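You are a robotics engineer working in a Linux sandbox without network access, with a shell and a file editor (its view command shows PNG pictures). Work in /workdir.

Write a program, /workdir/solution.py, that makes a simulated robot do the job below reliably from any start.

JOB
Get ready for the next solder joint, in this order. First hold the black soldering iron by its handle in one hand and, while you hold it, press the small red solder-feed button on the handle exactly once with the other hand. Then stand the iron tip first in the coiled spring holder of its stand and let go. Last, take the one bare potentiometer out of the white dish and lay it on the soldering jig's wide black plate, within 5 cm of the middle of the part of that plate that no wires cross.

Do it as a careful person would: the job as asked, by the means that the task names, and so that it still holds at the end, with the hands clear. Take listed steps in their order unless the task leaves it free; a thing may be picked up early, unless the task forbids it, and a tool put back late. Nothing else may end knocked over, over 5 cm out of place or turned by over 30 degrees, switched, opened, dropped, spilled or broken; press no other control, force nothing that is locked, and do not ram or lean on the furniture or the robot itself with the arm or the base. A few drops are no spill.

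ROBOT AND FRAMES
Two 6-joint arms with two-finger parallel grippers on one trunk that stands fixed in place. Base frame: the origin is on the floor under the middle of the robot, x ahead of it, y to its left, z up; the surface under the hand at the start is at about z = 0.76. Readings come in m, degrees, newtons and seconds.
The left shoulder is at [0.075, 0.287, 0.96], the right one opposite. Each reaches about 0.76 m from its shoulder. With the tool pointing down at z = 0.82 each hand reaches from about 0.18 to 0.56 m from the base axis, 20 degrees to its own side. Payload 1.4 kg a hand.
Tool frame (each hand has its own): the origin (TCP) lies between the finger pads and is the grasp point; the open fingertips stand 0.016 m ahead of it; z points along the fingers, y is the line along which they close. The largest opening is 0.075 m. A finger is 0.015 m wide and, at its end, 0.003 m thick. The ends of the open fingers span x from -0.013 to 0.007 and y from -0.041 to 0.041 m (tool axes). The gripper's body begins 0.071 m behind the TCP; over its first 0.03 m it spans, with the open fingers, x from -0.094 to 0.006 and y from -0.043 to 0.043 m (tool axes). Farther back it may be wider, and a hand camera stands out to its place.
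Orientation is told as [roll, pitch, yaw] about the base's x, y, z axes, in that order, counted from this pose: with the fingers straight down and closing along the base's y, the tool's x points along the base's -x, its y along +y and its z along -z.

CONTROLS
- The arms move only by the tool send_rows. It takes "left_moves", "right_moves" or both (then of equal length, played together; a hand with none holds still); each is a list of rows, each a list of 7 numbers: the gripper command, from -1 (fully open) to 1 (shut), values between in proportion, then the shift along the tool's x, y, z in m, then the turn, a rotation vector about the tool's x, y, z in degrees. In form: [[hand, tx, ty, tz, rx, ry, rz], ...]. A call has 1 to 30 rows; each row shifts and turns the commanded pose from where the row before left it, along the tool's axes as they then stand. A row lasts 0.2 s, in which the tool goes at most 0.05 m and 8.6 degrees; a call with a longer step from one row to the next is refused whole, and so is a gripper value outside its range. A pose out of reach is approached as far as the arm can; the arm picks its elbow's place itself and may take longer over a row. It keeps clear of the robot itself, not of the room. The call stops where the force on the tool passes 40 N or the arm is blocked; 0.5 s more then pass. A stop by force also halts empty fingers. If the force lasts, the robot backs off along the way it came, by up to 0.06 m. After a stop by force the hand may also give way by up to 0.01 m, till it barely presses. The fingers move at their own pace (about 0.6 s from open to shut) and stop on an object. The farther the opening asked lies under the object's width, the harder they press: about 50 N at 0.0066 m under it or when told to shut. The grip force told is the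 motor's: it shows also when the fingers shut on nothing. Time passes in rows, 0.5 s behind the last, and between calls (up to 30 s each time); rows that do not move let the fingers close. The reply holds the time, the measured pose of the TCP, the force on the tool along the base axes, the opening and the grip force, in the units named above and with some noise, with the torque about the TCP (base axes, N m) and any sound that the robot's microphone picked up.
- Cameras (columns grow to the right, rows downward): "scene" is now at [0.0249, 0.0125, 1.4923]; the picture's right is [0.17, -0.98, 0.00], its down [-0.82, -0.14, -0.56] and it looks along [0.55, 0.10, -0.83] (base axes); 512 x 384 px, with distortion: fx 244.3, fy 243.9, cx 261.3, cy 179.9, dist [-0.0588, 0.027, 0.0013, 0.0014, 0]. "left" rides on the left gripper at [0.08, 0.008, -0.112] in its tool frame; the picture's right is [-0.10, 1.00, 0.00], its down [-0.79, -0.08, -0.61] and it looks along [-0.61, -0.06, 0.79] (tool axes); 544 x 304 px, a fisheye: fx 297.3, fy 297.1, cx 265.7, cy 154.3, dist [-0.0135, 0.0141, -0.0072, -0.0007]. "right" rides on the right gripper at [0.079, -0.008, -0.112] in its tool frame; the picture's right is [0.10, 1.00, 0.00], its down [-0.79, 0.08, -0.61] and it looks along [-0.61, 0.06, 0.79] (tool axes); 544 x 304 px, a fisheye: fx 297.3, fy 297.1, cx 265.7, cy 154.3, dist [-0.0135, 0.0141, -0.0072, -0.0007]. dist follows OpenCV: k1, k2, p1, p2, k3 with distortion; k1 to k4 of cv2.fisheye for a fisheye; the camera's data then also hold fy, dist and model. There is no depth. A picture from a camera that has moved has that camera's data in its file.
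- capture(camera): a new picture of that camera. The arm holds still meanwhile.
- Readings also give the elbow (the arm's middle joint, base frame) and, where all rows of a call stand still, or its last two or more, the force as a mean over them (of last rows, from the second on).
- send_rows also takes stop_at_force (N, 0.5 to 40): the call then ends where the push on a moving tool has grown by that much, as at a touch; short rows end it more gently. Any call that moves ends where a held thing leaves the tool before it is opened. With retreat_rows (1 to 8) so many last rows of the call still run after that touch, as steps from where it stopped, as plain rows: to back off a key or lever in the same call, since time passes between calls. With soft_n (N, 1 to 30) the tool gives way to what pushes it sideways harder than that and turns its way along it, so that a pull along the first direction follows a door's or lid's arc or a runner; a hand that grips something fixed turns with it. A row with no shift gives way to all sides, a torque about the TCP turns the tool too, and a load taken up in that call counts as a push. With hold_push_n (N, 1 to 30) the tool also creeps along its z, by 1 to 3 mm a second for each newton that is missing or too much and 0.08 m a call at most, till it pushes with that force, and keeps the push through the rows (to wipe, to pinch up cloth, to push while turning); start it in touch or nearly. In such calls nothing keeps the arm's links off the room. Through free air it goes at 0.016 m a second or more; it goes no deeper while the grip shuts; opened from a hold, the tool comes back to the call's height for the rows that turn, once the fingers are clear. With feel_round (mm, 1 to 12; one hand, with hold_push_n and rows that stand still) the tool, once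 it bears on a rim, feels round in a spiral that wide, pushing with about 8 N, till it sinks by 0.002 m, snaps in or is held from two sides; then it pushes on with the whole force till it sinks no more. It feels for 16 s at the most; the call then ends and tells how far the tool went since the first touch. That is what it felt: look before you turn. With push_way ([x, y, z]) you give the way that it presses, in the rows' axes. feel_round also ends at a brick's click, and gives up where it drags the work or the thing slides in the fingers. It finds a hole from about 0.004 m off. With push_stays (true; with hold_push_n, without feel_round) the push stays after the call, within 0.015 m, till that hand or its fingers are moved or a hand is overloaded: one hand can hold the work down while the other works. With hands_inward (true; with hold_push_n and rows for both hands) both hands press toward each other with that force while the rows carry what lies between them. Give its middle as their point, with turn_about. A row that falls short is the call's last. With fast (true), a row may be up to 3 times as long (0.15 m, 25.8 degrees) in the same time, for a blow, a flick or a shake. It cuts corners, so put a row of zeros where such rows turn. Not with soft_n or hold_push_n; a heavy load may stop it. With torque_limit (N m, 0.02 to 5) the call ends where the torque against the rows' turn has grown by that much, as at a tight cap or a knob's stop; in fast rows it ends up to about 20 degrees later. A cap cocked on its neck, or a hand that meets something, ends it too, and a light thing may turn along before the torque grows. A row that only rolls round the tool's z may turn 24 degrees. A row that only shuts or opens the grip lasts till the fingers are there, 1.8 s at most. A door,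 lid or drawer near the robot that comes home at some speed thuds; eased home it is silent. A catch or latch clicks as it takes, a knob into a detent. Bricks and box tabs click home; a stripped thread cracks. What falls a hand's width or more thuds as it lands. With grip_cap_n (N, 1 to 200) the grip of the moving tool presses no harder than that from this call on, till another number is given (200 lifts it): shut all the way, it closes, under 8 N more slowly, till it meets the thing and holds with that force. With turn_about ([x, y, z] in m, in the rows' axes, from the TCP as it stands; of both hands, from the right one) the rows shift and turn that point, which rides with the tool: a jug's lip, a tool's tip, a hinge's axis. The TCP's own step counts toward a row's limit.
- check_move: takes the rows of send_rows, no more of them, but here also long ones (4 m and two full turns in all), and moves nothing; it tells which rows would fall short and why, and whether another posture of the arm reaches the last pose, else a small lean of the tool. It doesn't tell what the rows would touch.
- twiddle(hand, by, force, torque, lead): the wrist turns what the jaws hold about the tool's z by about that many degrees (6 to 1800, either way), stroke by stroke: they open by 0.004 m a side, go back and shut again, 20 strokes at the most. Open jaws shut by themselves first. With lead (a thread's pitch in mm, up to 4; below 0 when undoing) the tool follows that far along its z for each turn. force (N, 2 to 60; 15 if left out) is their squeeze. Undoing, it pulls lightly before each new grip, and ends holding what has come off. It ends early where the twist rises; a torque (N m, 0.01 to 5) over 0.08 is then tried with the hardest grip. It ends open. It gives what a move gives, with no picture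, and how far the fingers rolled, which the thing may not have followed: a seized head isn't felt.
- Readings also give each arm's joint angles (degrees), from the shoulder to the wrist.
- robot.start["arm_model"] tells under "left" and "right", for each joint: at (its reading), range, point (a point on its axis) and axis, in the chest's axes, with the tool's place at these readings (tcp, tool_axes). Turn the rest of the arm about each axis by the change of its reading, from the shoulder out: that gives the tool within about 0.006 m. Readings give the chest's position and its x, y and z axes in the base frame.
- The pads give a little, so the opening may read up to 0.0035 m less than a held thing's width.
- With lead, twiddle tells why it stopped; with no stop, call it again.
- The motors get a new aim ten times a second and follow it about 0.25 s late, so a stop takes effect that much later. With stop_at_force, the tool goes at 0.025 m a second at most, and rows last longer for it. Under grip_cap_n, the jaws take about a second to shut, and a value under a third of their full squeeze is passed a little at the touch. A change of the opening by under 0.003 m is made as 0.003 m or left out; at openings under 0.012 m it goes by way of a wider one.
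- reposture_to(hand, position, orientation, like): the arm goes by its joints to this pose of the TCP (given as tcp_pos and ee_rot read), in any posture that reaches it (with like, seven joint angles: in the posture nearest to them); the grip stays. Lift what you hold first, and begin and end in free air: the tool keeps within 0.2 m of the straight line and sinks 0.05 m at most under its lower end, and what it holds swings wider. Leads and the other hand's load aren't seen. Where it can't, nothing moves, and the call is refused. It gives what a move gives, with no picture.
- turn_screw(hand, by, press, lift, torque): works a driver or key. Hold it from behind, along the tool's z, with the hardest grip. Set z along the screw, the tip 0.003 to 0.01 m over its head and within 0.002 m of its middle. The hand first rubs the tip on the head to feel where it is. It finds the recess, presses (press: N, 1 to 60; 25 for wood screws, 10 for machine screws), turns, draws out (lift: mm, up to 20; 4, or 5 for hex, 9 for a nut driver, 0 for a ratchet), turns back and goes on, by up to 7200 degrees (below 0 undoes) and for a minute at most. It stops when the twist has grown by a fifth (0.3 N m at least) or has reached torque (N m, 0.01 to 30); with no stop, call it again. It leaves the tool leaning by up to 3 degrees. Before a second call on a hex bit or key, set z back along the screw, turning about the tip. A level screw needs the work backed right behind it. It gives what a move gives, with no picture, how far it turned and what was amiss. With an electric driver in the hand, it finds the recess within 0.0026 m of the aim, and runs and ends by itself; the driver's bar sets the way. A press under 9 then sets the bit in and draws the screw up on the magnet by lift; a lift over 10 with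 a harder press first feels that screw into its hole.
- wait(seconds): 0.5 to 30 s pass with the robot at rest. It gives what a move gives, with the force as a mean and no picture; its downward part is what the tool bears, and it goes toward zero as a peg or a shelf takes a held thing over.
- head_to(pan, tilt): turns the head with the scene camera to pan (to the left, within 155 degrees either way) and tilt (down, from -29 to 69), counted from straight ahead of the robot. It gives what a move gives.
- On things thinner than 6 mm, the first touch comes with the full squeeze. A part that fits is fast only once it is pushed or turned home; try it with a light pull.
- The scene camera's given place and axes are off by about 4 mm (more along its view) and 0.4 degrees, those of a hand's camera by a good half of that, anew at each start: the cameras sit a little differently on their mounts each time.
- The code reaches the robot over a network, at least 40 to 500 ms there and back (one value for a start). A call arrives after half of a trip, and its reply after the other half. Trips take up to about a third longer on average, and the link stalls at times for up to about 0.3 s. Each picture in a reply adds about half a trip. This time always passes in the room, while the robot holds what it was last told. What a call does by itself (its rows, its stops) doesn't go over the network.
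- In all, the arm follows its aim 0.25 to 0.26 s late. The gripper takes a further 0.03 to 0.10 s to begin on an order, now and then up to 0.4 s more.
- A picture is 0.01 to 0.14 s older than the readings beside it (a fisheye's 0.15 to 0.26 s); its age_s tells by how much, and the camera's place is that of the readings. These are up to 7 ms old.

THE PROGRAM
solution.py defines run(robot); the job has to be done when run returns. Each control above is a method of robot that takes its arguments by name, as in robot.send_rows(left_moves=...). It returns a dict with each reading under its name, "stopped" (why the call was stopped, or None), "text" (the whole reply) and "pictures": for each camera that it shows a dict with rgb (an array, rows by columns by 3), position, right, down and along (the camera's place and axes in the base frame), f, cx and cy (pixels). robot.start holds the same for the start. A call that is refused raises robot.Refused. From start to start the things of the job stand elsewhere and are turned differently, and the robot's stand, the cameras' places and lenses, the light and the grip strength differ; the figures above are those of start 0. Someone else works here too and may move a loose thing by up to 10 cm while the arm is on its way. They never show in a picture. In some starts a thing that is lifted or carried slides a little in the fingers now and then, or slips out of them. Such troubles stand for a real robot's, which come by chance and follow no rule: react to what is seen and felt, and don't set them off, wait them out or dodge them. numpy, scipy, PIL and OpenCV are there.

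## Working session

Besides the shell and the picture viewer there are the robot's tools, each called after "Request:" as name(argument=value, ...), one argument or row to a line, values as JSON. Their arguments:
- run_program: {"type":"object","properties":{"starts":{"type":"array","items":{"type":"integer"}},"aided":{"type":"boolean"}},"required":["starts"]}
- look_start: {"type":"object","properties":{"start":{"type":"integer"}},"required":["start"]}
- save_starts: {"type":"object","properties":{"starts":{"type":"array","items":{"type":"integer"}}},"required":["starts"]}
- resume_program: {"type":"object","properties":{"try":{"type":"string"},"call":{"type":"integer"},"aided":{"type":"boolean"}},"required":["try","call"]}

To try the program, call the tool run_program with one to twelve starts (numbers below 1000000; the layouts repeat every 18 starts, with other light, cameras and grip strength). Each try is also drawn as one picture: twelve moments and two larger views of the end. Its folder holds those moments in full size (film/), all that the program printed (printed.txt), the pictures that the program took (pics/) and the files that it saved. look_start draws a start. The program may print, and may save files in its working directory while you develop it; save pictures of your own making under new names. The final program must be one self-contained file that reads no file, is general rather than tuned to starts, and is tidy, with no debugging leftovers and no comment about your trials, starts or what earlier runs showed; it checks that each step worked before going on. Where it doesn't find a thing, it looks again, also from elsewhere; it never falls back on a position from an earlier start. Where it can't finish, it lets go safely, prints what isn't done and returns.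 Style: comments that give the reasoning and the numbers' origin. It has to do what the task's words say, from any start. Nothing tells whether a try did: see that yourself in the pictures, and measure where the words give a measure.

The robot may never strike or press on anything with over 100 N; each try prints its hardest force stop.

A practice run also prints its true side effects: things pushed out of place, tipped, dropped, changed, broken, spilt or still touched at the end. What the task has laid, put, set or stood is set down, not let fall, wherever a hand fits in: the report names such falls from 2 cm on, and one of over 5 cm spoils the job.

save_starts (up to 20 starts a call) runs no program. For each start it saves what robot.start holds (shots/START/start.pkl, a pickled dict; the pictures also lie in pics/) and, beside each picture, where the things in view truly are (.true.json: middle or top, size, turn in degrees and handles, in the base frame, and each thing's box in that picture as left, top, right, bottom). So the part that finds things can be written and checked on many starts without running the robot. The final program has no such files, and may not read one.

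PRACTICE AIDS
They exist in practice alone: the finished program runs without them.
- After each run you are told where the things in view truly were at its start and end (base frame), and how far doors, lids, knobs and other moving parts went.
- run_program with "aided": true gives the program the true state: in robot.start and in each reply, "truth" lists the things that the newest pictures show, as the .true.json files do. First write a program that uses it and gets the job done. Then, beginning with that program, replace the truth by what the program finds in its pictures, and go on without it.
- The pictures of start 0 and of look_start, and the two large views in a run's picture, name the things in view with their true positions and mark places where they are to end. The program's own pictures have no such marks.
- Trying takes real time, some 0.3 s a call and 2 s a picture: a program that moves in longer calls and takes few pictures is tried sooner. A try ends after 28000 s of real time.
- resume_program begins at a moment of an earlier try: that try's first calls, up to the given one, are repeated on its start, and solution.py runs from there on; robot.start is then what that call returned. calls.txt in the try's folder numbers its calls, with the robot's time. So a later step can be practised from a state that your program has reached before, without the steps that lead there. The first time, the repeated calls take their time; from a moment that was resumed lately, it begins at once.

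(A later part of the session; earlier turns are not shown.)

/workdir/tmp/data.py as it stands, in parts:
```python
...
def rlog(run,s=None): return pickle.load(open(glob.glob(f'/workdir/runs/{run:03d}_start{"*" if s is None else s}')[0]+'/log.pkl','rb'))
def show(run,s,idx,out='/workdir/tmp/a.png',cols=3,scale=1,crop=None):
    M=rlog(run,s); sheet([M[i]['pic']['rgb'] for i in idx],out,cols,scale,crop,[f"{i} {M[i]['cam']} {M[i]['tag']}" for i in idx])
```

```bash
cd /workdir; ./v 27 'stroke [0-9]' | sed 's/^\[[^]]*\] stroke //' | cut -c1-120
```

```text
== /workdir/runs/027_start22
17 [0. 0.] clicks 0 1 0 [0.002] right [-0.5 -1.  -1. ] left [ 1.2 -1.  -3.4] 50 after 41
30 [ 0.1 -3.2] clicks 0 1 0 [0.002] right [-2.   0.8  0.1] left [-0.4  1.8 -2.1] 38 after 33
10 [ 0.5 -1.3] clicks 0 1 0 [0.002] right [-0.5 -0.7 -0.4] left [-0.1 -0.  -2.6] 48 after 33
17 [1.7 3. ] clicks 0 1 0 [0.002] right [-1.  -0.9 -0.8] left [-0.9  0.3 -3.6] 49 after 35
30 [ 3.8 -0.5] clicks 0 1 0 [0.002] right [-1.6 -0.1  0. ] left [-0.7  0.5 -1. ] 41 after 37
10 [-0.4 -0.1] clicks 0 1 0 [0.002] right [-1.4 -0.2 -2. ] left [-1.1  2.4 -4.2] 48 after 41
17 [ 0.6 -2.4] clicks 0 1 0 [0.002] right [-2.1 -0.9 -1.1] left [-0.4  1.9 -3.7] 46 after 31
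30 [-0.1  1.8] clicks 0 1 0 [0.002] right [-0.7 -0.5 -0.1] left [-0.9 -0.4 -2.5] 49 after 38
10 [3.5 2.3] clicks 0 1 0 [0.002] right [-0.6 -0.7 -1.1] left [-0.8  0.8 -3.8] 47 after 33
17 [1.6 1.6] clicks 0 1 0 [0.002] right [-0.8  0.1 -1.4] left [ 0.   1.2 -4.1] 41 after 32
== /workdir/runs/027_start25
17 [0. 0.] clicks 0 1 0 [0.002] right [-0.2 -0.5 -0.4] left [-0.5 -2.  -5.2] 49 after 39
30 [-2.3  1.4] clicks 0 1 0 [0.002] right [-2.1  0.5 -0.7] left [-2.4  0.7 -6. ] 49 after 32
10 [3.4 0.4] clicks 0 1 0 [0.002] right [-1.6 -0.4 -1.5] left [-2.8  0.7 -5.9] 49 after 36
17 [0.5 3.8] clicks 0 1 0 [0.002] right [-2.1 -0.3 -0.7] left [-2.1 -0.1 -5.4] 48 after 34
30 [-2.5  1.4] clicks 0 1 0 [0.002] right [-1.7  0.1 -0.2] left [-2.1 -0.1 -4.5] 49 after 35
10 [0.8 2.8] clicks 0 1 0 [0.002] right [-1.4  1.3 -0.7] left [-0.6 -0.9 -3.7] 45 after 37
17 [1.4 1.4] clicks 0 1 0 [0.002] right [-2.5 -0.2 -0.9] left [-1.9  1.3 -4.7] 49 after 36
30 [ 3.6 -0.1] clicks 0 1 0 [0.002] right [-1.9  0.1 -0.3] left [-1.8 -0.  -4.8] 50 after 30
10 [-1.1 -1. ] clicks 0 1 0 [0.002] right [-2.8 -0.3 -0.3] left [-1.4  0.1 -3.5] 50 after 38
17 [-1.9  3.6] clicks 0 1 0 [0.002] right [-0.2  0.1 -0.8] left [ 0.4 -2.3 -5.4] 49 after 34
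== /workdir/runs/027_start32
17 [0. 0.] clicks 0 1 0 [0.002] right [-0.3 -1.1 -1.1] left [ 1.4 -1.9 -4.2] 51 after 38
30 [ 3.8 -3.1] clicks 0 1 0 [0.002] right [-1.7  0.  -1.3] left [-1.6 -0.9 -4.3] 47 after 38
10 [-3.1 -1.6] clicks 0 1 0 [0.002] right [-1.9 -0.9 -0.8] left [-0.7 -0.9 -3.8] 47 after 36
17 [0.6 0.7] clicks 0 1 0 [0.0018] right [-1.9  0.4  0. ] left [-0.3 -1.4 -1.9] 42 after 38
30 [1.2 2.3] clicks 0 1 0 [0.002] right [-2.8 -0.3 -2.1] left [-2.2  0.  -5.4] 47 after 34
10 [ 0.6 -1.3] clicks 0 1 0 [0.002] right [-2.5  0.6 -0.3] left [-2.1 -0.4 -2.9] 44 after 35
17 [0.5 0. ] clicks 0 1 0 [0.002] right [-0.3 -0.8 -0.5] left [ 0.9 -2.3 -3.5] 46 after 34
30 [0.5 2.4] clicks 0 1 0 [0.002] right [-3.5  1.8 -0.8] left [-2.2  3.6 -3.6] 46 after 43
10 [-0.1 -2.8] clicks 0 1 0 [0.002] right [-1.5 -0.5 -1.3] left [-2.2 -0.3 -3.8] 45 after 31
17 [-1.1 -0.1] clicks 0 1 0 [0.002] right [ 0.  -0.8 -1.1] left [ 1.9  0.  -3.8] 48 after 40
== /workdir/runs/027_start37
17 [0. 0.] clicks 0 1 0 [0.002] right [-0.6  0.3  0.1] left [-0.   0.2 -7.1] 48 after 37
30 [-1.1 -2. ] clicks 0 2 0 [0.0019] right [-2.8  1.8  0.4] left [-2.5  3.2 -6.6] 41 after 30
10 [-2.6  3.5] clicks 0 1 0 [0.002] right [-0.9  0.5  0.4] left [-3.2  1.  -7.2] 47 after 32
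17 [-0.  -1.3] clicks 0 2 0 [0.0017] right [-1.5  0.7  0.4] left [-2.3  3.3 -5.5] 44 after 40
30 [-1.3 -3.7] clicks 0 1 0 [0.0018] right [-2.4  1.3 -0.3] left [-1.9  4.1 -6.3] 44 after 33
10 [0.1 0.2] clicks 0 1 0 [0.002] right [-1.1 -0.1 -0.5] left [-1.2  2.1 -7.9] 48 after 31
17 [ 2.4 -4. ] clicks 0 4 0 [0.0009] right [-2.4  0.7 -0.3] left [-1.2  4.8 -6.3] 49 after 43
30 [2.4 1.5] clicks 0 1 0 [0.002] right [-1.7  0.4 -1.1] left [-1.   1.8 -9.2] 47 after 30
10 [3.1 1.1] clicks 0 2 0 [0.0016] right [-2.   0.9  0.5] left [-3.   2.3 -7.3] 40 after 32
17 [-3.6 -2.3] clicks 0 1 0 [0.002] right [-2.3 -0.3 -0.1] left [-2.   2.2 -8.5] 49 after 30
== /workdir/runs/027_start39
17 [0. 0.] clicks 0 0 0 [0.0006] right [-0.7  0.7  0. ] left [-2.3 -0.9 -4. ] 51 after 43
30 [3.9 3.1] clicks 0 1 0 [0.001] right [-2.5  1.2 -0.7] left [-3.3  0.8 -5.7] 47 after 28
10 [-1.8 -0.1] clicks 0 0 0 [0.0006] right [-1.5  1.   0. ] left [-2.5  0.9 -3.1] 51 after 40
17 [ 0.6 -1.1] clicks 0 2 0 [0.0008] right [-0.8  2.  -0.1] left [-1.4 -0.1 -2.7] 42 after 38
30 [ 0.2 -0.9] clicks 0 1 0 [0.0013] right [-0.8  1.9 -0.1] left [-2.5  2.1 -4.3] 50 after 34
10 [-0.3  2.6] clicks 0 0 0 [0.0004] right [-2.   2.2 -1.6] left [-2.2  2.6 -6.5] 50 after 34
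17 [-2.9  4. ] clicks 0 0 0 [-0.0] right [-2.   0.9 -0.2] left [-3.3 -0.3 -2.7] 46 after 38
30 [-0.4 -1.1] clicks 0 1 0 [0.001] right [-1.5  1.3  0.3] left [-1.7  1.3 -4. ] 46 after 34
10 [-1.5  2.9] clicks 0 0 0 [-0.0] right [-0.2  1.1  0.1] left [ 0.1  0.4 -4.3] 49 after 36
17 [ 1.3 -2.8] clicks 0 1 0 [0.0012] right [-1.   2.1 -0.1] left [-2.7  3.2 -2.8] 46 after 49
== /workdir/runs/027_start41
17 [0. 0.] clicks 0 1 0 [0.002] right [-0.4  0.1 -0.1] left [-0.2  0.2 -5.4] 48 after 37
30 [-2.9 -3.5] clicks 0 1 0 [0.002] right [-1.7 -0.5 -0.9] left [ 0.5  0.5 -6. ] 47 after 32
10 [0.9 0.7] clicks 0 1 0 [0.002] right [-1.6  0.3 -0.4] left [-1.9  1.5 -6.5] 49 after 33
17 [-3.9  1.3] clicks 0 1 0 [0.002] right [-1.5  0.1 -0.8] left [-2.  -1.2 -5.4] 49 after 36
30 [2.3 3.2] clicks 0 1 0 [0.0018] right [-1.7  0.8 -0.3] left [-1.6  1.6 -5. ] 41 after 32
10 [-1.6 -3. ] clicks 0 1 0 [0.002] right [-1.8  0.3 -0.3] left [-0.8  0.8 -5.6] 45 after 31
17 [-1.  -1.6] clicks 0 3 0 [0.0016] right [-2.8  1.9 -0.1] left [-3.   3.3 -4.4] 44 after 39
30 [ 3.4 -3.1] clicks 0 1 0 [0.0017] right [-1.7  0.2 -0.9] left [ 0.7  1.6 -4.9] 46 after 39
10 [ 1.4 -1.5] clicks 0 1 0 [0.002] right [-3.2 -0.2 -1.8] left [-2.   0.9 -7.6] 45 after 25
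17 [-3.1 -2.5] clicks 0 1 0 [0.002] right [-1.3  0.3  0. ] left [-1.3  0.3 -5. ] 45 after 34
== /workdir/runs/027_start43
17 [0. 0.] clicks 0 1 0 [0.002] right [ 0.  -0.3 -0.3] left [-0.4 -1.8 -5.7] 48 after 39
30 [-1.8  1.4] clicks 0 1 0 [0.002] right [-1.9  0.2 -1.3] left [-2.9  0.8 -6.6] 48 after 36
10 [ 3.4 -2.1] clicks 0 2 0 [0.0016] right [-1.6  0.  -0.2] left [-1.8  2.1 -4.7] 48 after 42
17 [ 3.2 -1.7] clicks 0 1 0 [0.002] right [-0.6 -0.3  0. ] left [-0.   1.  -5.9] 48 after 36
30 [-2.5  3.3] clicks 0 1 0 [0.002] right [-1.1  0.2 -0.3] left [-1.  -1.4 -6.7] 48 after 35
10 [4.  1.4] clicks 0 1 0 [0.0019] right [-1.8  0.1 -0.4] left [-1.8  0.2 -5.4] 43 after 30
17 [-0.6 -2.3] clicks 0 1 0 [0.002] right [-1.5  0.5 -0.1] left [-1.3  1.5 -5.5] 44 after 36
30 [3.2 0.1] clicks 0 1 0 [0.002] right [-1.5  0.1 -0.7] left [-2.5 -0.3 -6. ] 51 after 36
10 [3.8 0.9] clicks 0 1 0 [0.002] right [-3.5  0.4 -0.7] left [-4.7  0.3 -5.8] 43 after 39
17 [2. 3.] clicks 0 1 0 [0.002] right [-0.1  0.3 -0.5] left [-1.1 -0.9 -6.1] 47 after 33
== /workdir/runs/027_start44
17 [0. 0.] clicks 0 1 0 [0.002] right [-1.8 -0.4 -1.8] left [ 0.1  0.9 -5.4] 54 after 38
30 [0.4 1.4] clicks 0 1 0 [0.002] right [-1.9  0.1 -0.6] left [-0.6  2.8 -6.3] 47 after 27
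10 [ 3.  -2.7] clicks 0 1 0 [0.0013] right [-2.3  1.2  0.1] left [-3.6  2.4 -3.1] 47 after 43
17 [3.5 0.9] clicks 0 1 0 [0.002] right [-0.8 -0.3 -0.3] left [-0.1  1.  -6.4] 48 after 34
30 [1.5 1. ] clicks 0 1 0 [0.002] right [-2.5  0.1 -1.1] left [-1.4  2.1 -8.3] 48 after 31
10 [-0.5 -1.8] clicks 0 2 0 [0.0012] right [-2.6  1.3  0.2] left [-2.3  4.1 -3.6] 47 after 42
17 [ 2.5 -0.9] clicks 0 1 0 [0.002] right [-1.  -0.4 -0.1] left [-1.9  2.  -6.4] 53 after 41
30 [ 2.7 -2.6] clicks 0 1 0 [0.002] right [-3.2  1.3 -1.4] left [-1.4  2.8 -7.7] 47 after 31
10 [ 0.  -3.5] clicks 0 1 0 [0.002] right [-2.3  0.  -0.4] left [-2.5  2.1 -6.7] 49 after 36
17 [ 0.2 -1.7] clicks 0 1 0 [0.002] right [-2.4  0.6  0. ] left [-2.4  0.7 -6. ] 43 after 27
== /workdir/runs/027_start47
17 [0. 0.] clicks 0 1 0 [0.0018] right [-0.5  0.2 -0.3] left [-1.1  0.4 -6.5] 48 after 40
30 [-2.8  2.3] clicks 0 1 0 [0.0013] right [-0.9  0.3 -0.3] left [-1.4  1.1 -6.5] 47 after 36
10 [ 3.8 -2.7] clicks 0 1 0 [0.002] right [-2.2  0.9 -0.3] left [-2.9  1.3 -6.6] 46 after 35
17 [-0.  1.] clicks 0 1 0 [0.002] right [-1.3  0.  -0.2] left [-1.2  3.  -7.4] 50 after 40
30 [-0.  -3.6] clicks 0 1 0 [0.002] right [-2.4  0.9 -0.2] left [-3.8  1.  -5.8] 43 after 38
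10 [-1.6 -3.2] clicks 0 1 0 [0.002] right [-1.6  0.2 -0.8] left [-1.8  1.1 -7. ] 47 after 38
17 [-3.2 -3.8] clicks 0 1 0 [0.002] right [-2.9  0.6 -0.6] left [-3.3  3.7 -7.4] 47 after 35
30 [ 2.5 -1.8] clicks 0 1 0 [0.002] right [-1.1  0.4 -0.4] left [-0.1  0.9 -6. ] 49 after 41
10 [3.6 3.7] clicks 0 1 0 [0.002] right [-1.   0.1 -0.6] left [-0.7 -0.1 -6.2] 46 after 39
17 [ 3.7 -1.9] clicks 0 1 0 [0.002] right [-2.6  0.5 -0.8] left [-2.2  1.  -6.9] 47 after 33
== /workdir/runs/027_start5
17 [0. 0.] clicks 0 2 0 [0.002] right [-1.7  1.1 -1.5] left [-0.8  0.1 -6. ] 49 after 38
30 [ 3.8 -1.3] clicks 0 4 0 [0.0017] right [-2.4  2.1 -0.1] left [-2.   3.2 -3.1] 39 after 32
10 [-3.1 -3.2] clicks 0 1 0 [0.002] right [-2.7  0.3 -1.3] left [-3.2  1.9 -5.8] 52 after 38
17 [-1.4 -3.9] clicks 0 1 0 [0.002] right [-2.3  0.8  0.1] left [-0.6  0.3 -4. ] 43 after 29
30 [-2.9 -1.6] clicks 0 1 0 [0.002] right [-2.   0.9 -0.5] left [-2.7  3.3 -4.4] 51 after 38
10 [-0.3  4. ] clicks 0 1 0 [0.002] right [-2.1  0.1  0.1] left [-2.   0.7 -5.7] 50 after 32
17 [ 2.2 -0.7] clicks 0 1 0 [0.002] right [-1.2  1.4  0. ] left [ 0.2  1.7 -2.9] 43 after 33
30 [ 1.9 -2.4] clicks 0 1 0 [0.002] right [-2.8  1.2  0.3] left [-2.7  1.2 -4.4] 49 after 39
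10 [0.4 3.6] clicks 0 1 0 [0.002] right [-1.3  1.2 -1.5] left [-1.2  1.  -6.3] 48 after 35
17 [ 1.  -3.7] clicks 0 4 0 [0.0016] right [-2.9  1.9 -0.1] left [-2.8  6.  -2.4] 52 after 51
== /workdir/runs/027_start50
17 [0. 0.] clicks 0 1 0 [0.002] right [-0.2 -0.6 -1.2] left [ 1.1 -3.3 -1.2] 49 after 38
30 [-1.3 -3.3] clicks 0 1 0 [0.002] right [-3.2 -0.7 -1.2] left [-2.4 -1.  -1. ] 48 after 33
10 [ 1.8 -2.7] clicks 0 1 0 [0.002] right [-2.8  0.5 -2.3] left [-3.8  0.8 -0.8] 46 after 42
17 [1.8 2.9] clicks 0 1 0 [0.002] right [-1.3 -0.5 -2. ] left [ 0.7 -0.6 -3. ] 50 after 38
30 [-2.7  2.1] clicks 0 1 0 [0.002] right [-1.8  0.7 -1.1] left [-2.2 -0.9 -0.3] 44 after 30
10 [ 2.1 -4. ] clicks 0 4 0 [0.002] right [-2.3  0.4 -0.3] left [-2.1  0.1  1.5] 46 after 47
17 [3.1 2.5] clicks 0 1 0 [0.002] right [-0.8 -0.2 -2.4] left [ 1.1 -1.5 -2.4] 46 after 34
30 [-3.9  0.8] clicks 0 1 0 [0.002] right [-3.4 -0.3 -1.7] left [-3.1 -1.6 -1.6] 45 after 32
10 [-0.1 -3. ] clicks 0 1 0 [0.002] right [-2.   0.2 -0.6] left [-2.8 -2.6  0.7] 46 after 43
17 [-1.4  2.6] clicks 0 1 0 [0.002] right [-1.  -0.6 -0.9] left [ 1.4 -0.6 -1.2] 47 after 33
== /workdir/runs/027_start52
17 [0. 0.] clicks 0 1 0 [0.002] right [-0.5 -0.2 -0.3] left [ 0.6 -1.  -5.8] 52 after 36
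30 [2.5 0.1] clicks 0 1 0 [0.002] right [-1.8  0.5 -1. ] left [-2.3 -0.2 -5.9] 46 after 27
10 [-1.4  3.2] clicks 0 1 0 [0.0013] right [-1.1 -0.2 -0.2] left [-2.8 -2.7 -4.8] 46 after 26
17 [0.2 2.8] clicks 0 1 2 [0.0019] right [-4.1  4.1  0. ] left [-2.8  1.1 -6.1] 60 after 16
30 [-2.  -0.9] clicks 0 0 0 [0.0008] right [-6.2  3.4 -0.2] left [-1.2  1.  -4.1] 50 after 24
10 [ 0.5 -1.5] clicks 0 1 0 [0.002] right [-2.   3.7 -0.3] left [-9.1 -0.1 -5. ] 55 after 36
17 [ 1.1 -3.5] clicks 0 1 0 [0.002] right [-0.9  1.  -0.6] left [-4.  -3.3 -4.9] 42 after 21
30 [-4.  -0.7] clicks 0 1 0 [0.002] right [-2.5  0.2 -0.9] left [-2.3  0.1 -5.2] 50 after 34
10 [-2.8  2.7] clicks 0 1 0 [0.002] right [-4.6  0.8 -2. ] left [-3.8 -2.2 -9.3] 54 after 14
17 [-3.8 -1.4] clicks 0 0 0 [0.001] right [-1.6  2.3 -0.9] left [-4.7 -0.2 -3.9] 48 after 23
```

```bash
cd /workdir; ./v 27 'While|short|true|stands|Traceback|measure|Not done|left the' | cut -c1-170
```

```text
== /workdir/runs/027_start22
[c154 p47 t183.5] measure [7.9 6.3 0. ] [ 0.  -2.8  0. ] 0.04979 match [0.88 0.74] [0.0516 0.0652]
[c154 p47 t183.5]    true  [6.2395 4.6543 0.    ] [-0.4882 -0.3234  0.    ] 0.05112
[c160 p50 t187.8] measure [-3.9  2.9  0. ] [0.8 0.3 0. ] 0.01792 match [0.86 0.81] [0.0156 0.0263]
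[c160 p50 t187.8]    true  [-2.2923 -0.1161  0.    ] [-0.7634  2.4222  0.    ] 0.02289
[c165 p53 t192.5] measure [1.6 5.4 0. ] [-0.6 -1.7  0. ] -0.01221 match [0.84 0.88] [-0.0138 -0.01  ]
[c165 p53 t192.5]    true  [2.0147 1.4222 0.    ] [-2.2312  2.2949  0.    ] -0.007823
[c167 p53 t197.0] short 0.002711 [0.9, -0.2, 1.8]
[c168 p54 t197.0]    true  [-2.0368  3.5623  0.    ] [-2.219   2.2507  0.    ] -0.05883
[c172 p55 t204.3] stands -0.002416 -8.935 -0.05635 0.8589084
== /workdir/runs/027_start25
[c28 p7 t37.9]   * stopped in row 4 (right hand): the held thing left the tool; the commanded pose is now the measured one []
[c28 p7 t37.9] While pressing the iron's button and standing it in its coil: the right hand was stopped: stopped in row 4 (right hand): the held thing left the tool; the 
[c56 p14 t76.3]   * stopped in row 4 (right hand): the held thing left the tool; the commanded pose is now the measured one []
[c56 p14 t76.3] While pressing the iron's button and standing it in its coil: the right hand was stopped: stopped in row 4 (right hand): the held thing left the tool; the
[c181 p48 t292.4] measure [-4.6 -4.   0. ] [0.9 2.4 0. ] 0.03806 match [0.85 0.9 ] [0.0372 0.0453]
[c181 p48 t292.4]    true  [-5.4448 -9.5046  0.    ] [3.9346 4.2551 0.    ] 0.03647
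[c186 p51 t297.4] measure [-1.1  2.1  0. ] [0.1 1.6 0. ] 0.02323 match [0.85 0.87] [0.0209 0.0284]
[c186 p51 t297.4]    true  [ 0.19   -3.3006  0.    ] [2.7656 2.9245 0.    ] 0.02351
[c191 p54 t304.8] measure [1.5 5.1 0. ] [ 1.2 -0.1  0. ] -0.03082 match [0.84 0.87] [-0.0327 -0.0195]
[c191 p54 t304.8]    true  [0.6982 2.484  0.    ] [4.1601 1.51   0.    ] -0.02943
[c193 p54 t310.4] short 0.009725 [-0.7, -0.4, 3.6]
[c194 p55 t310.4]    true  [-0.9376  3.6043  0.    ] [3.7537 1.1037 0.    ] -0.0564
[c198 p56 t319.2] stands 0.01022 -6.492 -0.07279 0.8629277
== /workdir/runs/027_start32
[c168 p55 t198.7] measure [ 14.6 -10.4   0. ] [-2.7  4.7  0. ] 0.04168 match [0.74 0.82] [0.0455 0.0621]
[c168 p55 t198.7]    true  [ 9.1161 -5.4148  0.    ] [2.6285 1.3537 0.    ] 0.0416
[c174 p58 t203.2] measure [-1.1  4.6  0. ] [-2.7  1.9  0. ] 0.02695 match [0.78 0.84] [0.022  0.0168]
[c174 p58 t203.2]    true  [-4.5147  4.3248  0.    ] [ 4.2211 -1.3242  0.    ] 0.0189
[c179 p61 t208.6] measure [6.8 3.8 0. ] [-5.  -0.6  0. ] -0.01296 match [0.81 0.85] [-0.0136 -0.0141]
[c179 p61 t208.6]    true  [3.5768 1.8169 0.    ] [ 3.3974 -2.1245  0.    ] -0.01794
[c181 p61 t213.2] short 0.0168 [-1.7, -0.3, 3.0]
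[c182 p62 t213.2]    true  [0.0047 1.7571 0.    ] [ 2.1235 -2.3453  0.    ] -0.05583
[c186 p63 t220.8] stands -0.003573 -6.558 -0.05854 0.8669341
== /workdir/runs/027_start37
[c136 p38 t199.7] measure [16.6 -6.   0. ] [-2.3  1.5  0. ] 0.06053 match [0.9  0.71] [0.0637 0.0717]
[c136 p38 t199.7]    true  [15.2841 -7.8724  0.    ] [-4.781   2.8838  0.    ] 0.06376
[c142 p41 t204.7] measure [ 0.2 -1.4  0. ] [-2.1  2.1  0. ] 0.02344 match [0.84 0.86] [0.0221 0.0144]
[c142 p41 t204.7]    true  [-0.5123 -2.5821  0.    ] [-4.088   2.2943  0.    ] 0.0256
[c148 p44 t209.3] measure [-1.6  2.1  0. ] [-0.5  0.1  0. ] 0.02488 match [0.83 0.84] [0.0233 0.0189]
[c148 p44 t209.3]    true  [-5.0074  1.7279  0.    ] [-1.8243  0.1296  0.    ] 0.02728
[c153 p47 t215.3] measure [-3.3  7.9  0. ] [ 4.1 -7.5  0. ] -0.02228 match [0.75 0.88] [-0.0241 -0.0212]
[c153 p47 t215.3]    true  [-1.357   0.7111  0.    ] [-2.5764  0.8302  0.    ] -0.02165
[c155 p47 t220.1] short 0.007581 [0.0, 0.8, 3.6]
[c156 p48 t220.1]    true  [-0.4994  1.3705  0.    ] [-3.1709 -0.2261  0.    ] -0.05738
[c160 p49 t227.7] stands -0.0001332 -0.6741 -0.06468 0.86132187
== /workdir/runs/027_start39
[c140 p39 t176.2] measure [-2.2 -3.2  0. ] [ 4.  -0.2  0. ] 0.01465 match [0.86 0.9 ] [0.0172 0.0227]
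[c140 p39 t176.2]    true  [-1.8063 -7.1696  0.    ] [3.1795 0.9626 0.    ] 0.01764
[c146 p42 t180.3] measure [1. 3. 0.] [ 1.  -0.7  0. ] 0.02722 match [0.85 0.87] [0.0271 0.0253]
[c146 p42 t180.3]    true  [-1.2738  1.8203  0.    ] [0.7547 0.0715 0.    ] 0.0249
[c151 p45 t185.4] measure [2.4 6.2 0. ] [ 0.2 -3.6  0. ] -0.01495 match [0.84 0.86] [-0.0157 -0.0102]
[c151 p45 t185.4]    true  [2.9453 1.1121 0.    ] [-1.4296  0.5469  0.    ] -0.01585
[c153 p45 t189.8] short 0.00129 [-0.7, -0.4, 1.8]
[c154 p46 t189.8]    true  [-3.3272  1.5989  0.    ] [-1.4296  0.5469  0.    ] -0.06685
[c158 p47 t197.1] stands -0.005289 -0.05421 -0.06394 0.84529644
== /workdir/runs/027_start41
[c134 p38 t176.4] measure [-1.   5.4  0. ] [-1.4 -0.2  0. ] 0.05913 match [0.87 0.78] [0.0557 0.0529]
[c134 p38 t176.4]    true  [-1.8145  4.0764  0.    ] [-0.6653  0.7561  0.    ] 0.05202
[c139 p41 t183.4] measure [5.1 4.  0. ] [-8.5  4.5  0. ] -0.03006 match [0.73 0.82] [-0.0325 -0.0299]
[c139 p41 t183.4]    true  [2.1984 4.198  0.    ] [-0.6653  0.7561  0.    ] -0.03298
[c141 p41 t186.8] short 0.01008 [-2.8, 0.2, 2.6]
[c142 p42 t186.8]    true  [-5.725   3.9149  0.    ] [-1.0978  0.3794  0.    ] -0.06087
[c146 p43 t194.3] stands -0.002881 -7.97 -0.05774 0.8800949
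== /workdir/runs/027_start43
[c127 p34 t186.2] measure [-9.8 -2.7  0. ] [ 1.7 -1.2  0. ] 0.03907 match [0.87 0.81] [0.0396 0.0345]
[c127 p34 t186.2]    true  [-7.9886 -9.8256  0.    ] [1.7839 2.3961 0.    ] 0.03961
[c133 p37 t190.9] measure [-3.  -0.5  0. ] [0.4 0.7 0. ] 0.02107 match [0.86 0.75] [0.0202 0.0148]
[c133 p37 t190.9]    true  [-0.6254 -6.8099  0.    ] [0.5983 3.9769 0.    ] 0.02173
[c138 p40 t196.7] measure [1.3 5.8 0. ] [ 1.2 -1.3  0. ] -0.02202 match [0.82 0.86] [-0.0239 -0.0215]
[c138 p40 t196.7]    true  [2.5061 1.2731 0.    ] [0.8141 2.7342 0.    ] -0.0233
[c140 p40 t201.4] short 0.009647 [-1.0, -1.5, 3.8]
[c141 p41 t201.4]    true  [2.1701 4.2572 0.    ] [-0.4696  2.4867  0.    ] -0.05711
[c145 p42 t209.7] stands -0.003699 -7.246 -0.05592 0.7963161
== /workdir/runs/027_start44
[c144 p43 t210.3]   * stopped in row 1 (right hand): the held thing left the tool; the commanded pose is now the measured one ['heard: thud']
[c144 p43 t210.3] While pressing the iron's button and standing it in its coil: the right hand was stopped: stopped in row 1 (right hand): the held thing left the tool; t
[c193 p59 t273.8] measure [3.  2.4 0. ] [-2.6  1.4  0. ] 0.05124 match [0.89 0.74] [0.0483 0.0376]
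[c193 p59 t273.8]    true  [-2.3357  4.8695  0.    ] [-1.7433 -0.6925  0.    ] 0.05039
[c198 p62 t278.3] measure [-2.9  7.9  0. ] [ 1.4 -3.3  0. ] 0.02222 match [0.88 0.85] [ 0.0204 -0.0005]
[c198 p62 t278.3]    true  [-5.4457  5.8059  0.    ] [ 0.0468 -1.637   0.    ] 0.02327
[c204 p65 t283.5] measure [-6.6  0.4  0. ] [1.2 0.1 0. ] 0.01776 match [0.88 0.85] [0.0161 0.0105]
[c204 p65 t283.5]    true  [-7.9751 -1.3205  0.    ] [-0.153   0.9445  0.    ] 0.01991
[c210 p68 t288.2] measure [ 3.7 -3.5  0. ] [-3.   4.4  0. ] 0.03151 match [0.89 0.76] [0.0296 0.0281]
[c210 p68 t288.2]    true  [-1.3484  1.0981  0.    ] [-1.5847  0.7229  0.    ] 0.03216
[c216 p71 t293.6] measure [1.  7.4 0. ] [-0.7 -0.9  0. ] 0.03042 match [0.88 0.77] [0.0275 0.0221]
[c216 p71 t293.6]    true  [-2.7835  8.3268  0.    ] [-0.2434 -2.154   0.    ] 0.02941
[c221 p74 t297.3] measure [-2.   4.4  0. ] [ 0.1 -1.1  0. ] 0.02508 match [0.9  0.82] [0.0233 0.0086]
[c221 p74 t297.3]    true  [-7.4415  5.773   0.    ] [ 0.844  -2.4004  0.    ] 0.02533
[c226 p77 t303.7] measure [-1.1  4.6  0. ] [ 1.5 -2.3  0. ] -0.02366 match [0.84 0.84] [-0.0252 -0.0281]
[c226 p77 t303.7]    true  [-0.5329  0.5967  0.    ] [-0.5508 -1.0637  0.    ] -0.02475
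[c228 p77 t308.6] short 0.0002008 [1.3, 0.8, 1.5]
[c229 p78 t308.6]    true  [-4.3272  1.822   0.    ] [-0.1454 -2.2172  0.    ] -0.06659
[c233 p79 t316.8] stands -0.005013 -5.964 -0.06608 0.8539922
== /workdir/runs/027_start47
[c159 p50 t234.8] measure [20.8 14.7  0. ] [-6.9 -1.5  0. ] 0.05051 match [0.83 0.92] [0.0452 0.0671]
[c159 p50 t234.8]    true  [18.0925 13.8071  0.    ] [-4.4539 -2.0979  0.    ] 0.0473
[c165 p53 t240.8] measure [-3.   3.4  0. ] [-0.7 -0.8  0. ] 0.01306 match [0.8  0.92] [0.0113 0.0192]
[c165 p53 t240.8]    true  [-2.6971  1.2418  0.    ] [ 0.1596 -0.1552  0.    ] 0.017
[c170 p56 t247.2] measure [-4.3  2.9  0. ] [ 1.9 -1.4  0. ] -0.02751 match [0.75 0.9 ] [-0.0291 -0.019 ]
[c170 p56 t247.2]    true  [-3.216  -0.5168  0.    ] [0.557  0.2543 0.    ] -0.0231
[c172 p56 t252.4] short 0.005688 [-1.4, 0.0, 2.7]
[c173 p57 t252.4]    true  [0.509  2.0414 0.    ] [ 0.1596 -0.1552  0.    ] -0.057
[c177 p58 t261.2] stands -0.01724 8.945 -0.08616 -0.07640693
[c180 p60 t263.8] stands 0.04536 15.45 -0.07204 0.37946188
[c180 p60 t263.8] While pressing the iron's button and standing it in its coil: the iron isn't seen standing in the coil.
[c184 p61 t272.0] While pressing the iron's button and standing it in its coil: that place is out of reach.
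[c186 p62 t273.8] While pressing the iron's button and standing it in its coil: that place is out of reach.
[c188 p63 t275.8] While pressing the iron's button and standing it in its coil: that place is out of reach.
[c190 p64 t277.8] While pressing the iron's button and standing it in its coil: that place is out of reach.
[c192 p65 t279.7] While pressing the iron's button and standing it in its coil: that place is out of reach.
[c194 p66 t281.6] While pressing the iron's button and standing it in its coil: that place is out of reach.
[c195 p66 t283.6] Not done: pressing the iron's button and standing it in its coil, since that place is out of reach.
== /workdir/runs/027_start5
[c135 p38 t172.7] measure [5.2 7.3 0. ] [-1.5 -1.3  0. ] 0.06576 match [0.76 0.75] [0.0644 0.0595]
[c135 p38 t172.7]    true  [5.3539 3.4296 0.    ] [-1.0772  0.5734  0.    ] 0.05814
[c140 p41 t176.2] measure [2.3 2.2 0. ] [-3.3  1.4  0. ] 0.02132 match [0.86 0.75] [0.0188 0.0264]
[c140 p41 t176.2]    true  [-1.6903  1.1231  0.    ] [0.7857 0.8817 0.    ] 0.0178
[c146 p44 t179.8] measure [0.3 1.  0. ] [-0.2  0.8  0. ] 0.02515 match [0.79 0.82] [0.0243 0.0316]
[c146 p44 t179.8]    true  [-2.6374  1.3956  0.    ] [ 2.8315 -0.1041  0.    ] 0.0227
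[c151 p47 t185.0] measure [2.8 5.5 0. ] [-0.7 -3.8  0. ] -0.02021 match [0.65 0.77] [-0.0207 -0.0176]
[c151 p47 t185.0]    true  [1.4632 1.8112 0.    ] [ 2.3594 -0.4275  0.    ] -0.02523
[c153 p47 t189.3] short 0.01369 [-1.7, -0.5, 2.7]
[c154 p48 t189.3]    true  [2.6287 3.8785 0.    ] [ 0.484  -0.7173  0.    ] -0.05599
[c158 p49 t196.8] stands -0.006047 -6.184 -0.0605 0.8423573
== /workdir/runs/027_start50
[c28 p7 t28.5]   * stopped in row 4 (right hand): the held thing left the tool; the commanded pose is now the measured one []
[c28 p7 t28.5] While pressing the iron's button and standing it in its coil: the right hand was stopped: stopped in row 4 (right hand): the held thing left the tool; the 
[c180 p53 t228.1] measure [10.   2.2  0. ] [-1.8  1.1  0. ] 0.04791 match [0.8  0.75] [0.048  0.0595]
[c180 p53 t228.1]    true  [7.4031 0.0661 0.    ] [1.4363 1.8465 0.    ] 0.04366
[c186 p56 t233.0] measure [-4.   7.5  0. ] [ 1.4 -0.8  0. ] 0.01773 match [0.79 0.84] [0.0142 0.0088]
[c186 p56 t233.0]    true  [-6.8022  5.1693  0.    ] [4.1481 0.4388 0.    ] 0.01264
[c192 p59 t237.1] measure [-5.3  3.3  0. ] [ 1.3 -1.8  0. ] 0.02214 match [0.82 0.82] [0.0207 0.0109]
[c192 p59 t237.1]    true  [-4.3406 -2.3951  0.    ] [2.4613 1.5295 0.    ] 0.0186
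[c197 p62 t242.8] measure [ 6.9 -0.2  0. ] [-6.7  2.5  0. ] -0.007141 match [0.84 0.83] [-0.0078 -0.0087]
[c197 p62 t242.8]    true  [ 1.3667 -0.0511  0.    ] [1.6845 0.6749 0.    ] -0.01227
[c199 p62 t248.1] short 0.004355 [-0.8, -0.1, 1.6]
[c200 p63 t248.1]    true  [-1.6042  1.6338  0.    ] [-0.0454  1.816   0.    ] -0.06616
[c204 p64 t255.8] stands -0.002996 -10.11 -0.05391 0.8321342
== /workdir/runs/027_start52
[c163 p54 t210.7] measure [-1.3 -0.7  0. ] [1.  1.7 0. ] 0.03696 match [0.85 0.86] [0.0361 0.0542]
[c163 p54 t210.7]    true  [-3.2846 -1.9107  0.    ] [4.6556 0.9546 0.    ] 0.03662
[c168 p57 t217.1] measure [2.2 5.1 0. ] [-0.2 -1.3  0. ] -0.01952 match [0.76 0.88] [-0.0208 -0.0175]
[c168 p57 t217.1]    true  [0.8567 1.2607 0.    ] [5.3593 0.2204 0.    ] -0.02727
[c170 p57 t221.6] short 0.01346 [-3.1, -2.0, 7.4]
[c171 p58 t221.6]    true  [-0.7047  4.2674  0.    ] [ 4.5693 -0.6073  0.    ] -0.05618
[c175 p59 t229.3] stands -0.003061 -3.907 -0.05889 0.8744875
```

```bash
cd /workdir; cat tmp/data.py; ls runs/027_start39; ls runs/027_start39/pics | head -80 | tr '\n' ' '; cat runs/027_start39/dev.txt | cut -c1-200 | head -40
```

```text
import sys,json,pickle,glob; sys.path.insert(0,'/workdir')
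from job import *
from tools import sheet
np.set_printoptions(precision=3,suppress=True,linewidth=170)
SS=[1,2,3,4,5,6,7,9,11,13,15,17]
L={s:pickle.load(open(f'/workdir/runs/008_start{s}/log.pkl','rb')) for s in SS}
def T(s):
    t=json.load(open(f'/workdir/shots/{s%18}/pics/000_scene.true.json')); t=t['things'] if isinstance(t,dict) else t
    d={}
    for x in t: d.setdefault(x['name'],x)
    h=np.array(d['spring holder']['top'])
    return dict(hold=h,mouth=h+[0,0,0.065],pot=h+[-0.044,0.402,-0.004],plate=h+[-0.184,0.211,0.002],dish=h+[-0.044,0.425,0],btn=np.array(d['solder feed button']['centre']),yaw=d['soldering iron']['yaw'])
def load(path):
    d=json.load(open(path[:-4]+'.json')); d['rgb']=cv2.imread(path)[...,::-1].copy(); return Picture(d)
def pics(run,s=None):
    d=glob.glob(f'/workdir/runs/{run:03d}_start{"*" if s is None else s}')[0]
    return sorted(glob.glob(d+'/pics/*.png'))
def u8(a): return np.clip(a,0,255).astype(np.uint8)
from lib import rpy2R
def P(e):
    pic=Picture(e['pic']); h=e['cam']
    if h!='scene': pic.hide_hand(np.array(e['read'][h+'_tcp_pos']),rpy2R(e['read'][h+'_ee_rot']),e['read'][h+'_finger_gap'])
    return pic
def rlog(run,s=None): return pickle.load(open(glob.glob(f'/workdir/runs/{run:03d}_start{"*" if s is None else s}')[0]+'/log.pkl','rb'))
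def show(run,s,idx,out='/workdir/tmp/a.png',cols=3,scale=1,crop=None):
    M=rlog(run,s); sheet([M[i]['pic']['rgb'] for i in idx],out,cols,scale,crop,[f"{i} {M[i]['cam']} {M[i]['tag']}" for i in idx])
calls.txt
dev.txt
film
film.png
log.pkl
pics
printed.txt
solution.py
000_left.json 000_left.png 000_right.json 000_right.png 000_scene.json 000_scene.png 003_scene.json 003_scene.png 004_scene.json 004_scene.png 006_right.json 006_right.png 008_right.json 008_right.png 011_right.json 011_right.png 013_right.json 013_right.png 015_right.json 015_right.png 031_right.json 031_right.png 033_right.json 033_right.png 039_right.json 039_right.png 041_right.json 041_right.png 046_left.json 046_left.png 048_left.json 048_left.png 052_left.json 052_left.png 054_left.json 054_left.png 055_right.json 055_right.png 057_right.json 057_right.png 061_left.json 061_left.png 063_left.json 063_left.png 064_right.json 064_right.png 066_right.json 066_right.png 071_right.json 071_right.png 079_right.json 079_right.png 086_right.json 086_right.png 093_right.json 093_right.png 101_right.json 101_right.png 108_right.json 108_right.png 115_right.json 115_right.png 122_right.json 122_right.png 129_right.json 129_right.png 136_right.json 136_right.png 143_scene.json 143_scene.png 145_left.json 145_left.png 147_left.json 147_left.png 148_scene.json 148_scene.png 149_right.json 149_right.png 151_right.json 151_right.png [c4 p1 t4.7] head iron [ 0.3407 -0.2689  0.784 ] 111.8
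[c8 p3 t8.6] look iron [ 0.3567 -0.2724  0.784 ] 111.9
[c14 p6 t12.4] hover iron [ 0.3514 -0.2765  0.784 ] 114.5
[c27 p6 t23.9] creep [18.  16.2 12.7 10.8  8.   6.   3.7  1.8 -1.2 -2.8 -3.1 -3.5]
[c30 p8 t25.1] before grip 0.03812 -0.003042
[c31 p8 t26.3] gap 0.0251
[c33 p8 t28.4] press at [ 0.3678 -0.3095  0.88  ] 80 0
[c37 p10 t31.1] in hand [0.0385 0.0035 0.0098] button [ 0.3777 -0.2737  0.8884]
[c43 p12 t41.9] left sees [ 0.3738 -0.2777  0.8914] [ 0.4458 -0.7834 -0.4331]
[c51 p16 t47.1] hover [ 1.1778 -1.8441 31.3521] share 0.9091
[c59 p20 t51.6] hover [ 0.6314  1.602  19.4828] share 0.1252
[c59 p20 t51.6] joints [ 75.   53.4  77.5 -17.5 130.6 -75. ] [-21.3  17.1 114.6  53.7  68.6  77.1]
[c64 p21 t60.2] stroke 17 [0. 0.] clicks 0 0 0 [0.0006] right [-0.7  0.7  0. ] left [-2.3 -0.9 -4. ] 51 after 43
[c68 p21 t70.4]   *  ['heard: click']
[c70 p22 t72.1] stroke 30 [3.9 3.1] clicks 0 1 0 [0.001] right [-2.5  1.2 -0.7] left [-3.3  0.8 -5.7] 47 after 28
[c76 p23 t79.3] stroke 10 [-1.8 -0.1] clicks 0 0 0 [0.0006] right [-1.5  1.   0. ] left [-2.5  0.9 -3.1] 51 after 40
[c80 p23 t86.8]   *  ['heard: click, click']
[c82 p24 t88.5] stroke 17 [ 0.6 -1.1] clicks 0 2 0 [0.0008] right [-0.8  2.  -0.1] left [-1.4 -0.1 -2.7] 42 after 38
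[c86 p24 t98.9]   *  ['heard: click']
[c88 p25 t100.6] stroke 30 [ 0.2 -0.9] clicks 0 1 0 [0.0013] right [-0.8  1.9 -0.1] left [-2.5  2.1 -4.3] 50 after 34
[c94 p26 t108.2] stroke 10 [-0.3  2.6] clicks 0 0 0 [0.0004] right [-2.   2.2 -1.6] left [-2.2  2.6 -6.5] 50 after 34
[c100 p27 t117.0] stroke 17 [-2.9  4. ] clicks 0 0 0 [-0.0] right [-2.   0.9 -0.2] left [-3.3 -0.3 -2.7] 46 after 38
[c104 p27 t127.3]   *  ['heard: click']
[c106 p28 t128.9] stroke 30 [-0.4 -1.1] clicks 0 1 0 [0.001] right [-1.5  1.3  0.3] left [-1.7  1.3 -4. ] 46 after 34
[c112 p29 t136.3] stroke 10 [-1.5  2.9] clicks 0 0 0 [-0.0] right [-0.2  1.1  0.1] left [ 0.1  0.4 -4.3] 49 after 36
[c116 p29 t144.0]   *  ['heard: click']
[c118 p30 t145.6] stroke 17 [ 1.3 -2.8] clicks 0 1 0 [0.0012] right [-1.   2.1 -0.1] left [-2.7  3.2 -2.8] 46 after 49
[c123 p31 t156.7] post [ 0.4833 -0.0641  0.9508] [ 38.1982  39.1507  65.1254  36.2389  77.9405 -14.2188]
[c131 p36 t165.2] upright [  3.885   15.4394  96.893    7.0627  52.7491 -18.829 ] [  3.8803  23.4356 111.9644 -15.9996  52.7471 -18.833 ]
[c140 p39 t176.2] measure [-2.2 -3.2  0. ] [ 4.  -0.2  0. ] 0.01465 match [0.86 0.9 ] [0.0172 0.0227]
[c140 p39 t176.2]    true  [-1.8063 -7.1696  0.    ] [3.1795 0.9626 0.    ] 0.01764
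[c146 p42 t180.3] measure [1. 3. 0.] [ 1.  -0.7  0. ] 0.02722 match [0.85 0.87] [0.0271 0.0253]
[c146 p42 t180.3]    true  [-1.2738  1.8203  0.    ] [0.7547 0.0715 0.    ] 0.0249
[c151 p45 t185.4] measure [2.4 6.2 0. ] [ 0.2 -3.6  0. ] -0.01495 match [0.84 0.86] [-0.0157 -0.0102]
[c151 p45 t185.4]    true  [2.9453 1.1121 0.    ] [-1.4296  0.5469  0.    ] -0.01585
[c153 p45 t189.8] short 0.00129 [-0.7, -0.4, 1.8]
[c154 p46 t189.8]    true  [-3.3272  1.5989  0.    ] [-1.4296  0.5469  0.    ] -0.06685
[c158 p47 t197.1] stands -0.005289 -0.05421 -0.06394 0.84529644
```

```bash
cd /workdir
cat > tmp/a.py <<'E'
from data import *
M=rlog(27,39)
for i,e in enumerate(M[:32]): print(i,e['cam'],e['tag'],end=' | ')
show(27,39,[10,14,16,18,20,21,22,23,24,27,28,30],cols=3,scale=1)
E
cd tmp; python a.py; grep -n "def sheet" -A14 ../tools.py
```

```text
0 scene  | 1 scene head iron | 2 right  | 3 right look iron | 4 right  | 5 right  | 6 right hover iron | 7 right  | 8 right before grip | 9 right  | 10 right in hand | 11 left  | 12 left left sees | 13 left  | 14 left  | 15 right  | 16 right hover | 17 left  | 18 left  | 19 right  | 20 right hover | 21 right stroke | 22 right stroke | 23 right stroke | 24 right stroke | 25 right stroke | 26 right stroke | 27 right stroke | 28 right stroke | 29 right stroke | 30 right stroke | 31 scene post | 7:def sheet(paths,out,cols=3,s=1,crop=None,labels=None):
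8-    ims=[]
9-    for i,p in enumerate(paths):
10-        im=Image.open(p).convert('RGB') if isinstance(p,str) else Image.fromarray(p)
11-        if crop: im=im.crop(crop)
12-        if s!=1: im=im.resize((int(im.width*s),int(im.height*s)),Image.LANCZOS)
13-        a=np.array(im)
14-        if labels: cv2.putText(a,str(labels[i]),(4,16),cv2.FONT_HERSHEY_SIMPLEX,0.55,(255,255,0),1,cv2.LINE_AA)
15-        ims.append(Image.fromarray(a))
16-    w=max(i.width for i in ims);h=max(i.height for i in ims)
17-    rows=(len(ims)+cols-1)//cols
18-    S=Image.new('RGB',(w*cols,h*rows))
19-    for i,im in enumerate(ims): S.paste(im,((i%cols)*w,(i//cols)*h))
20-    S.save(out)
21-def runsheet(run,out,idx=None,cols=3,s=1,crop=None):
```

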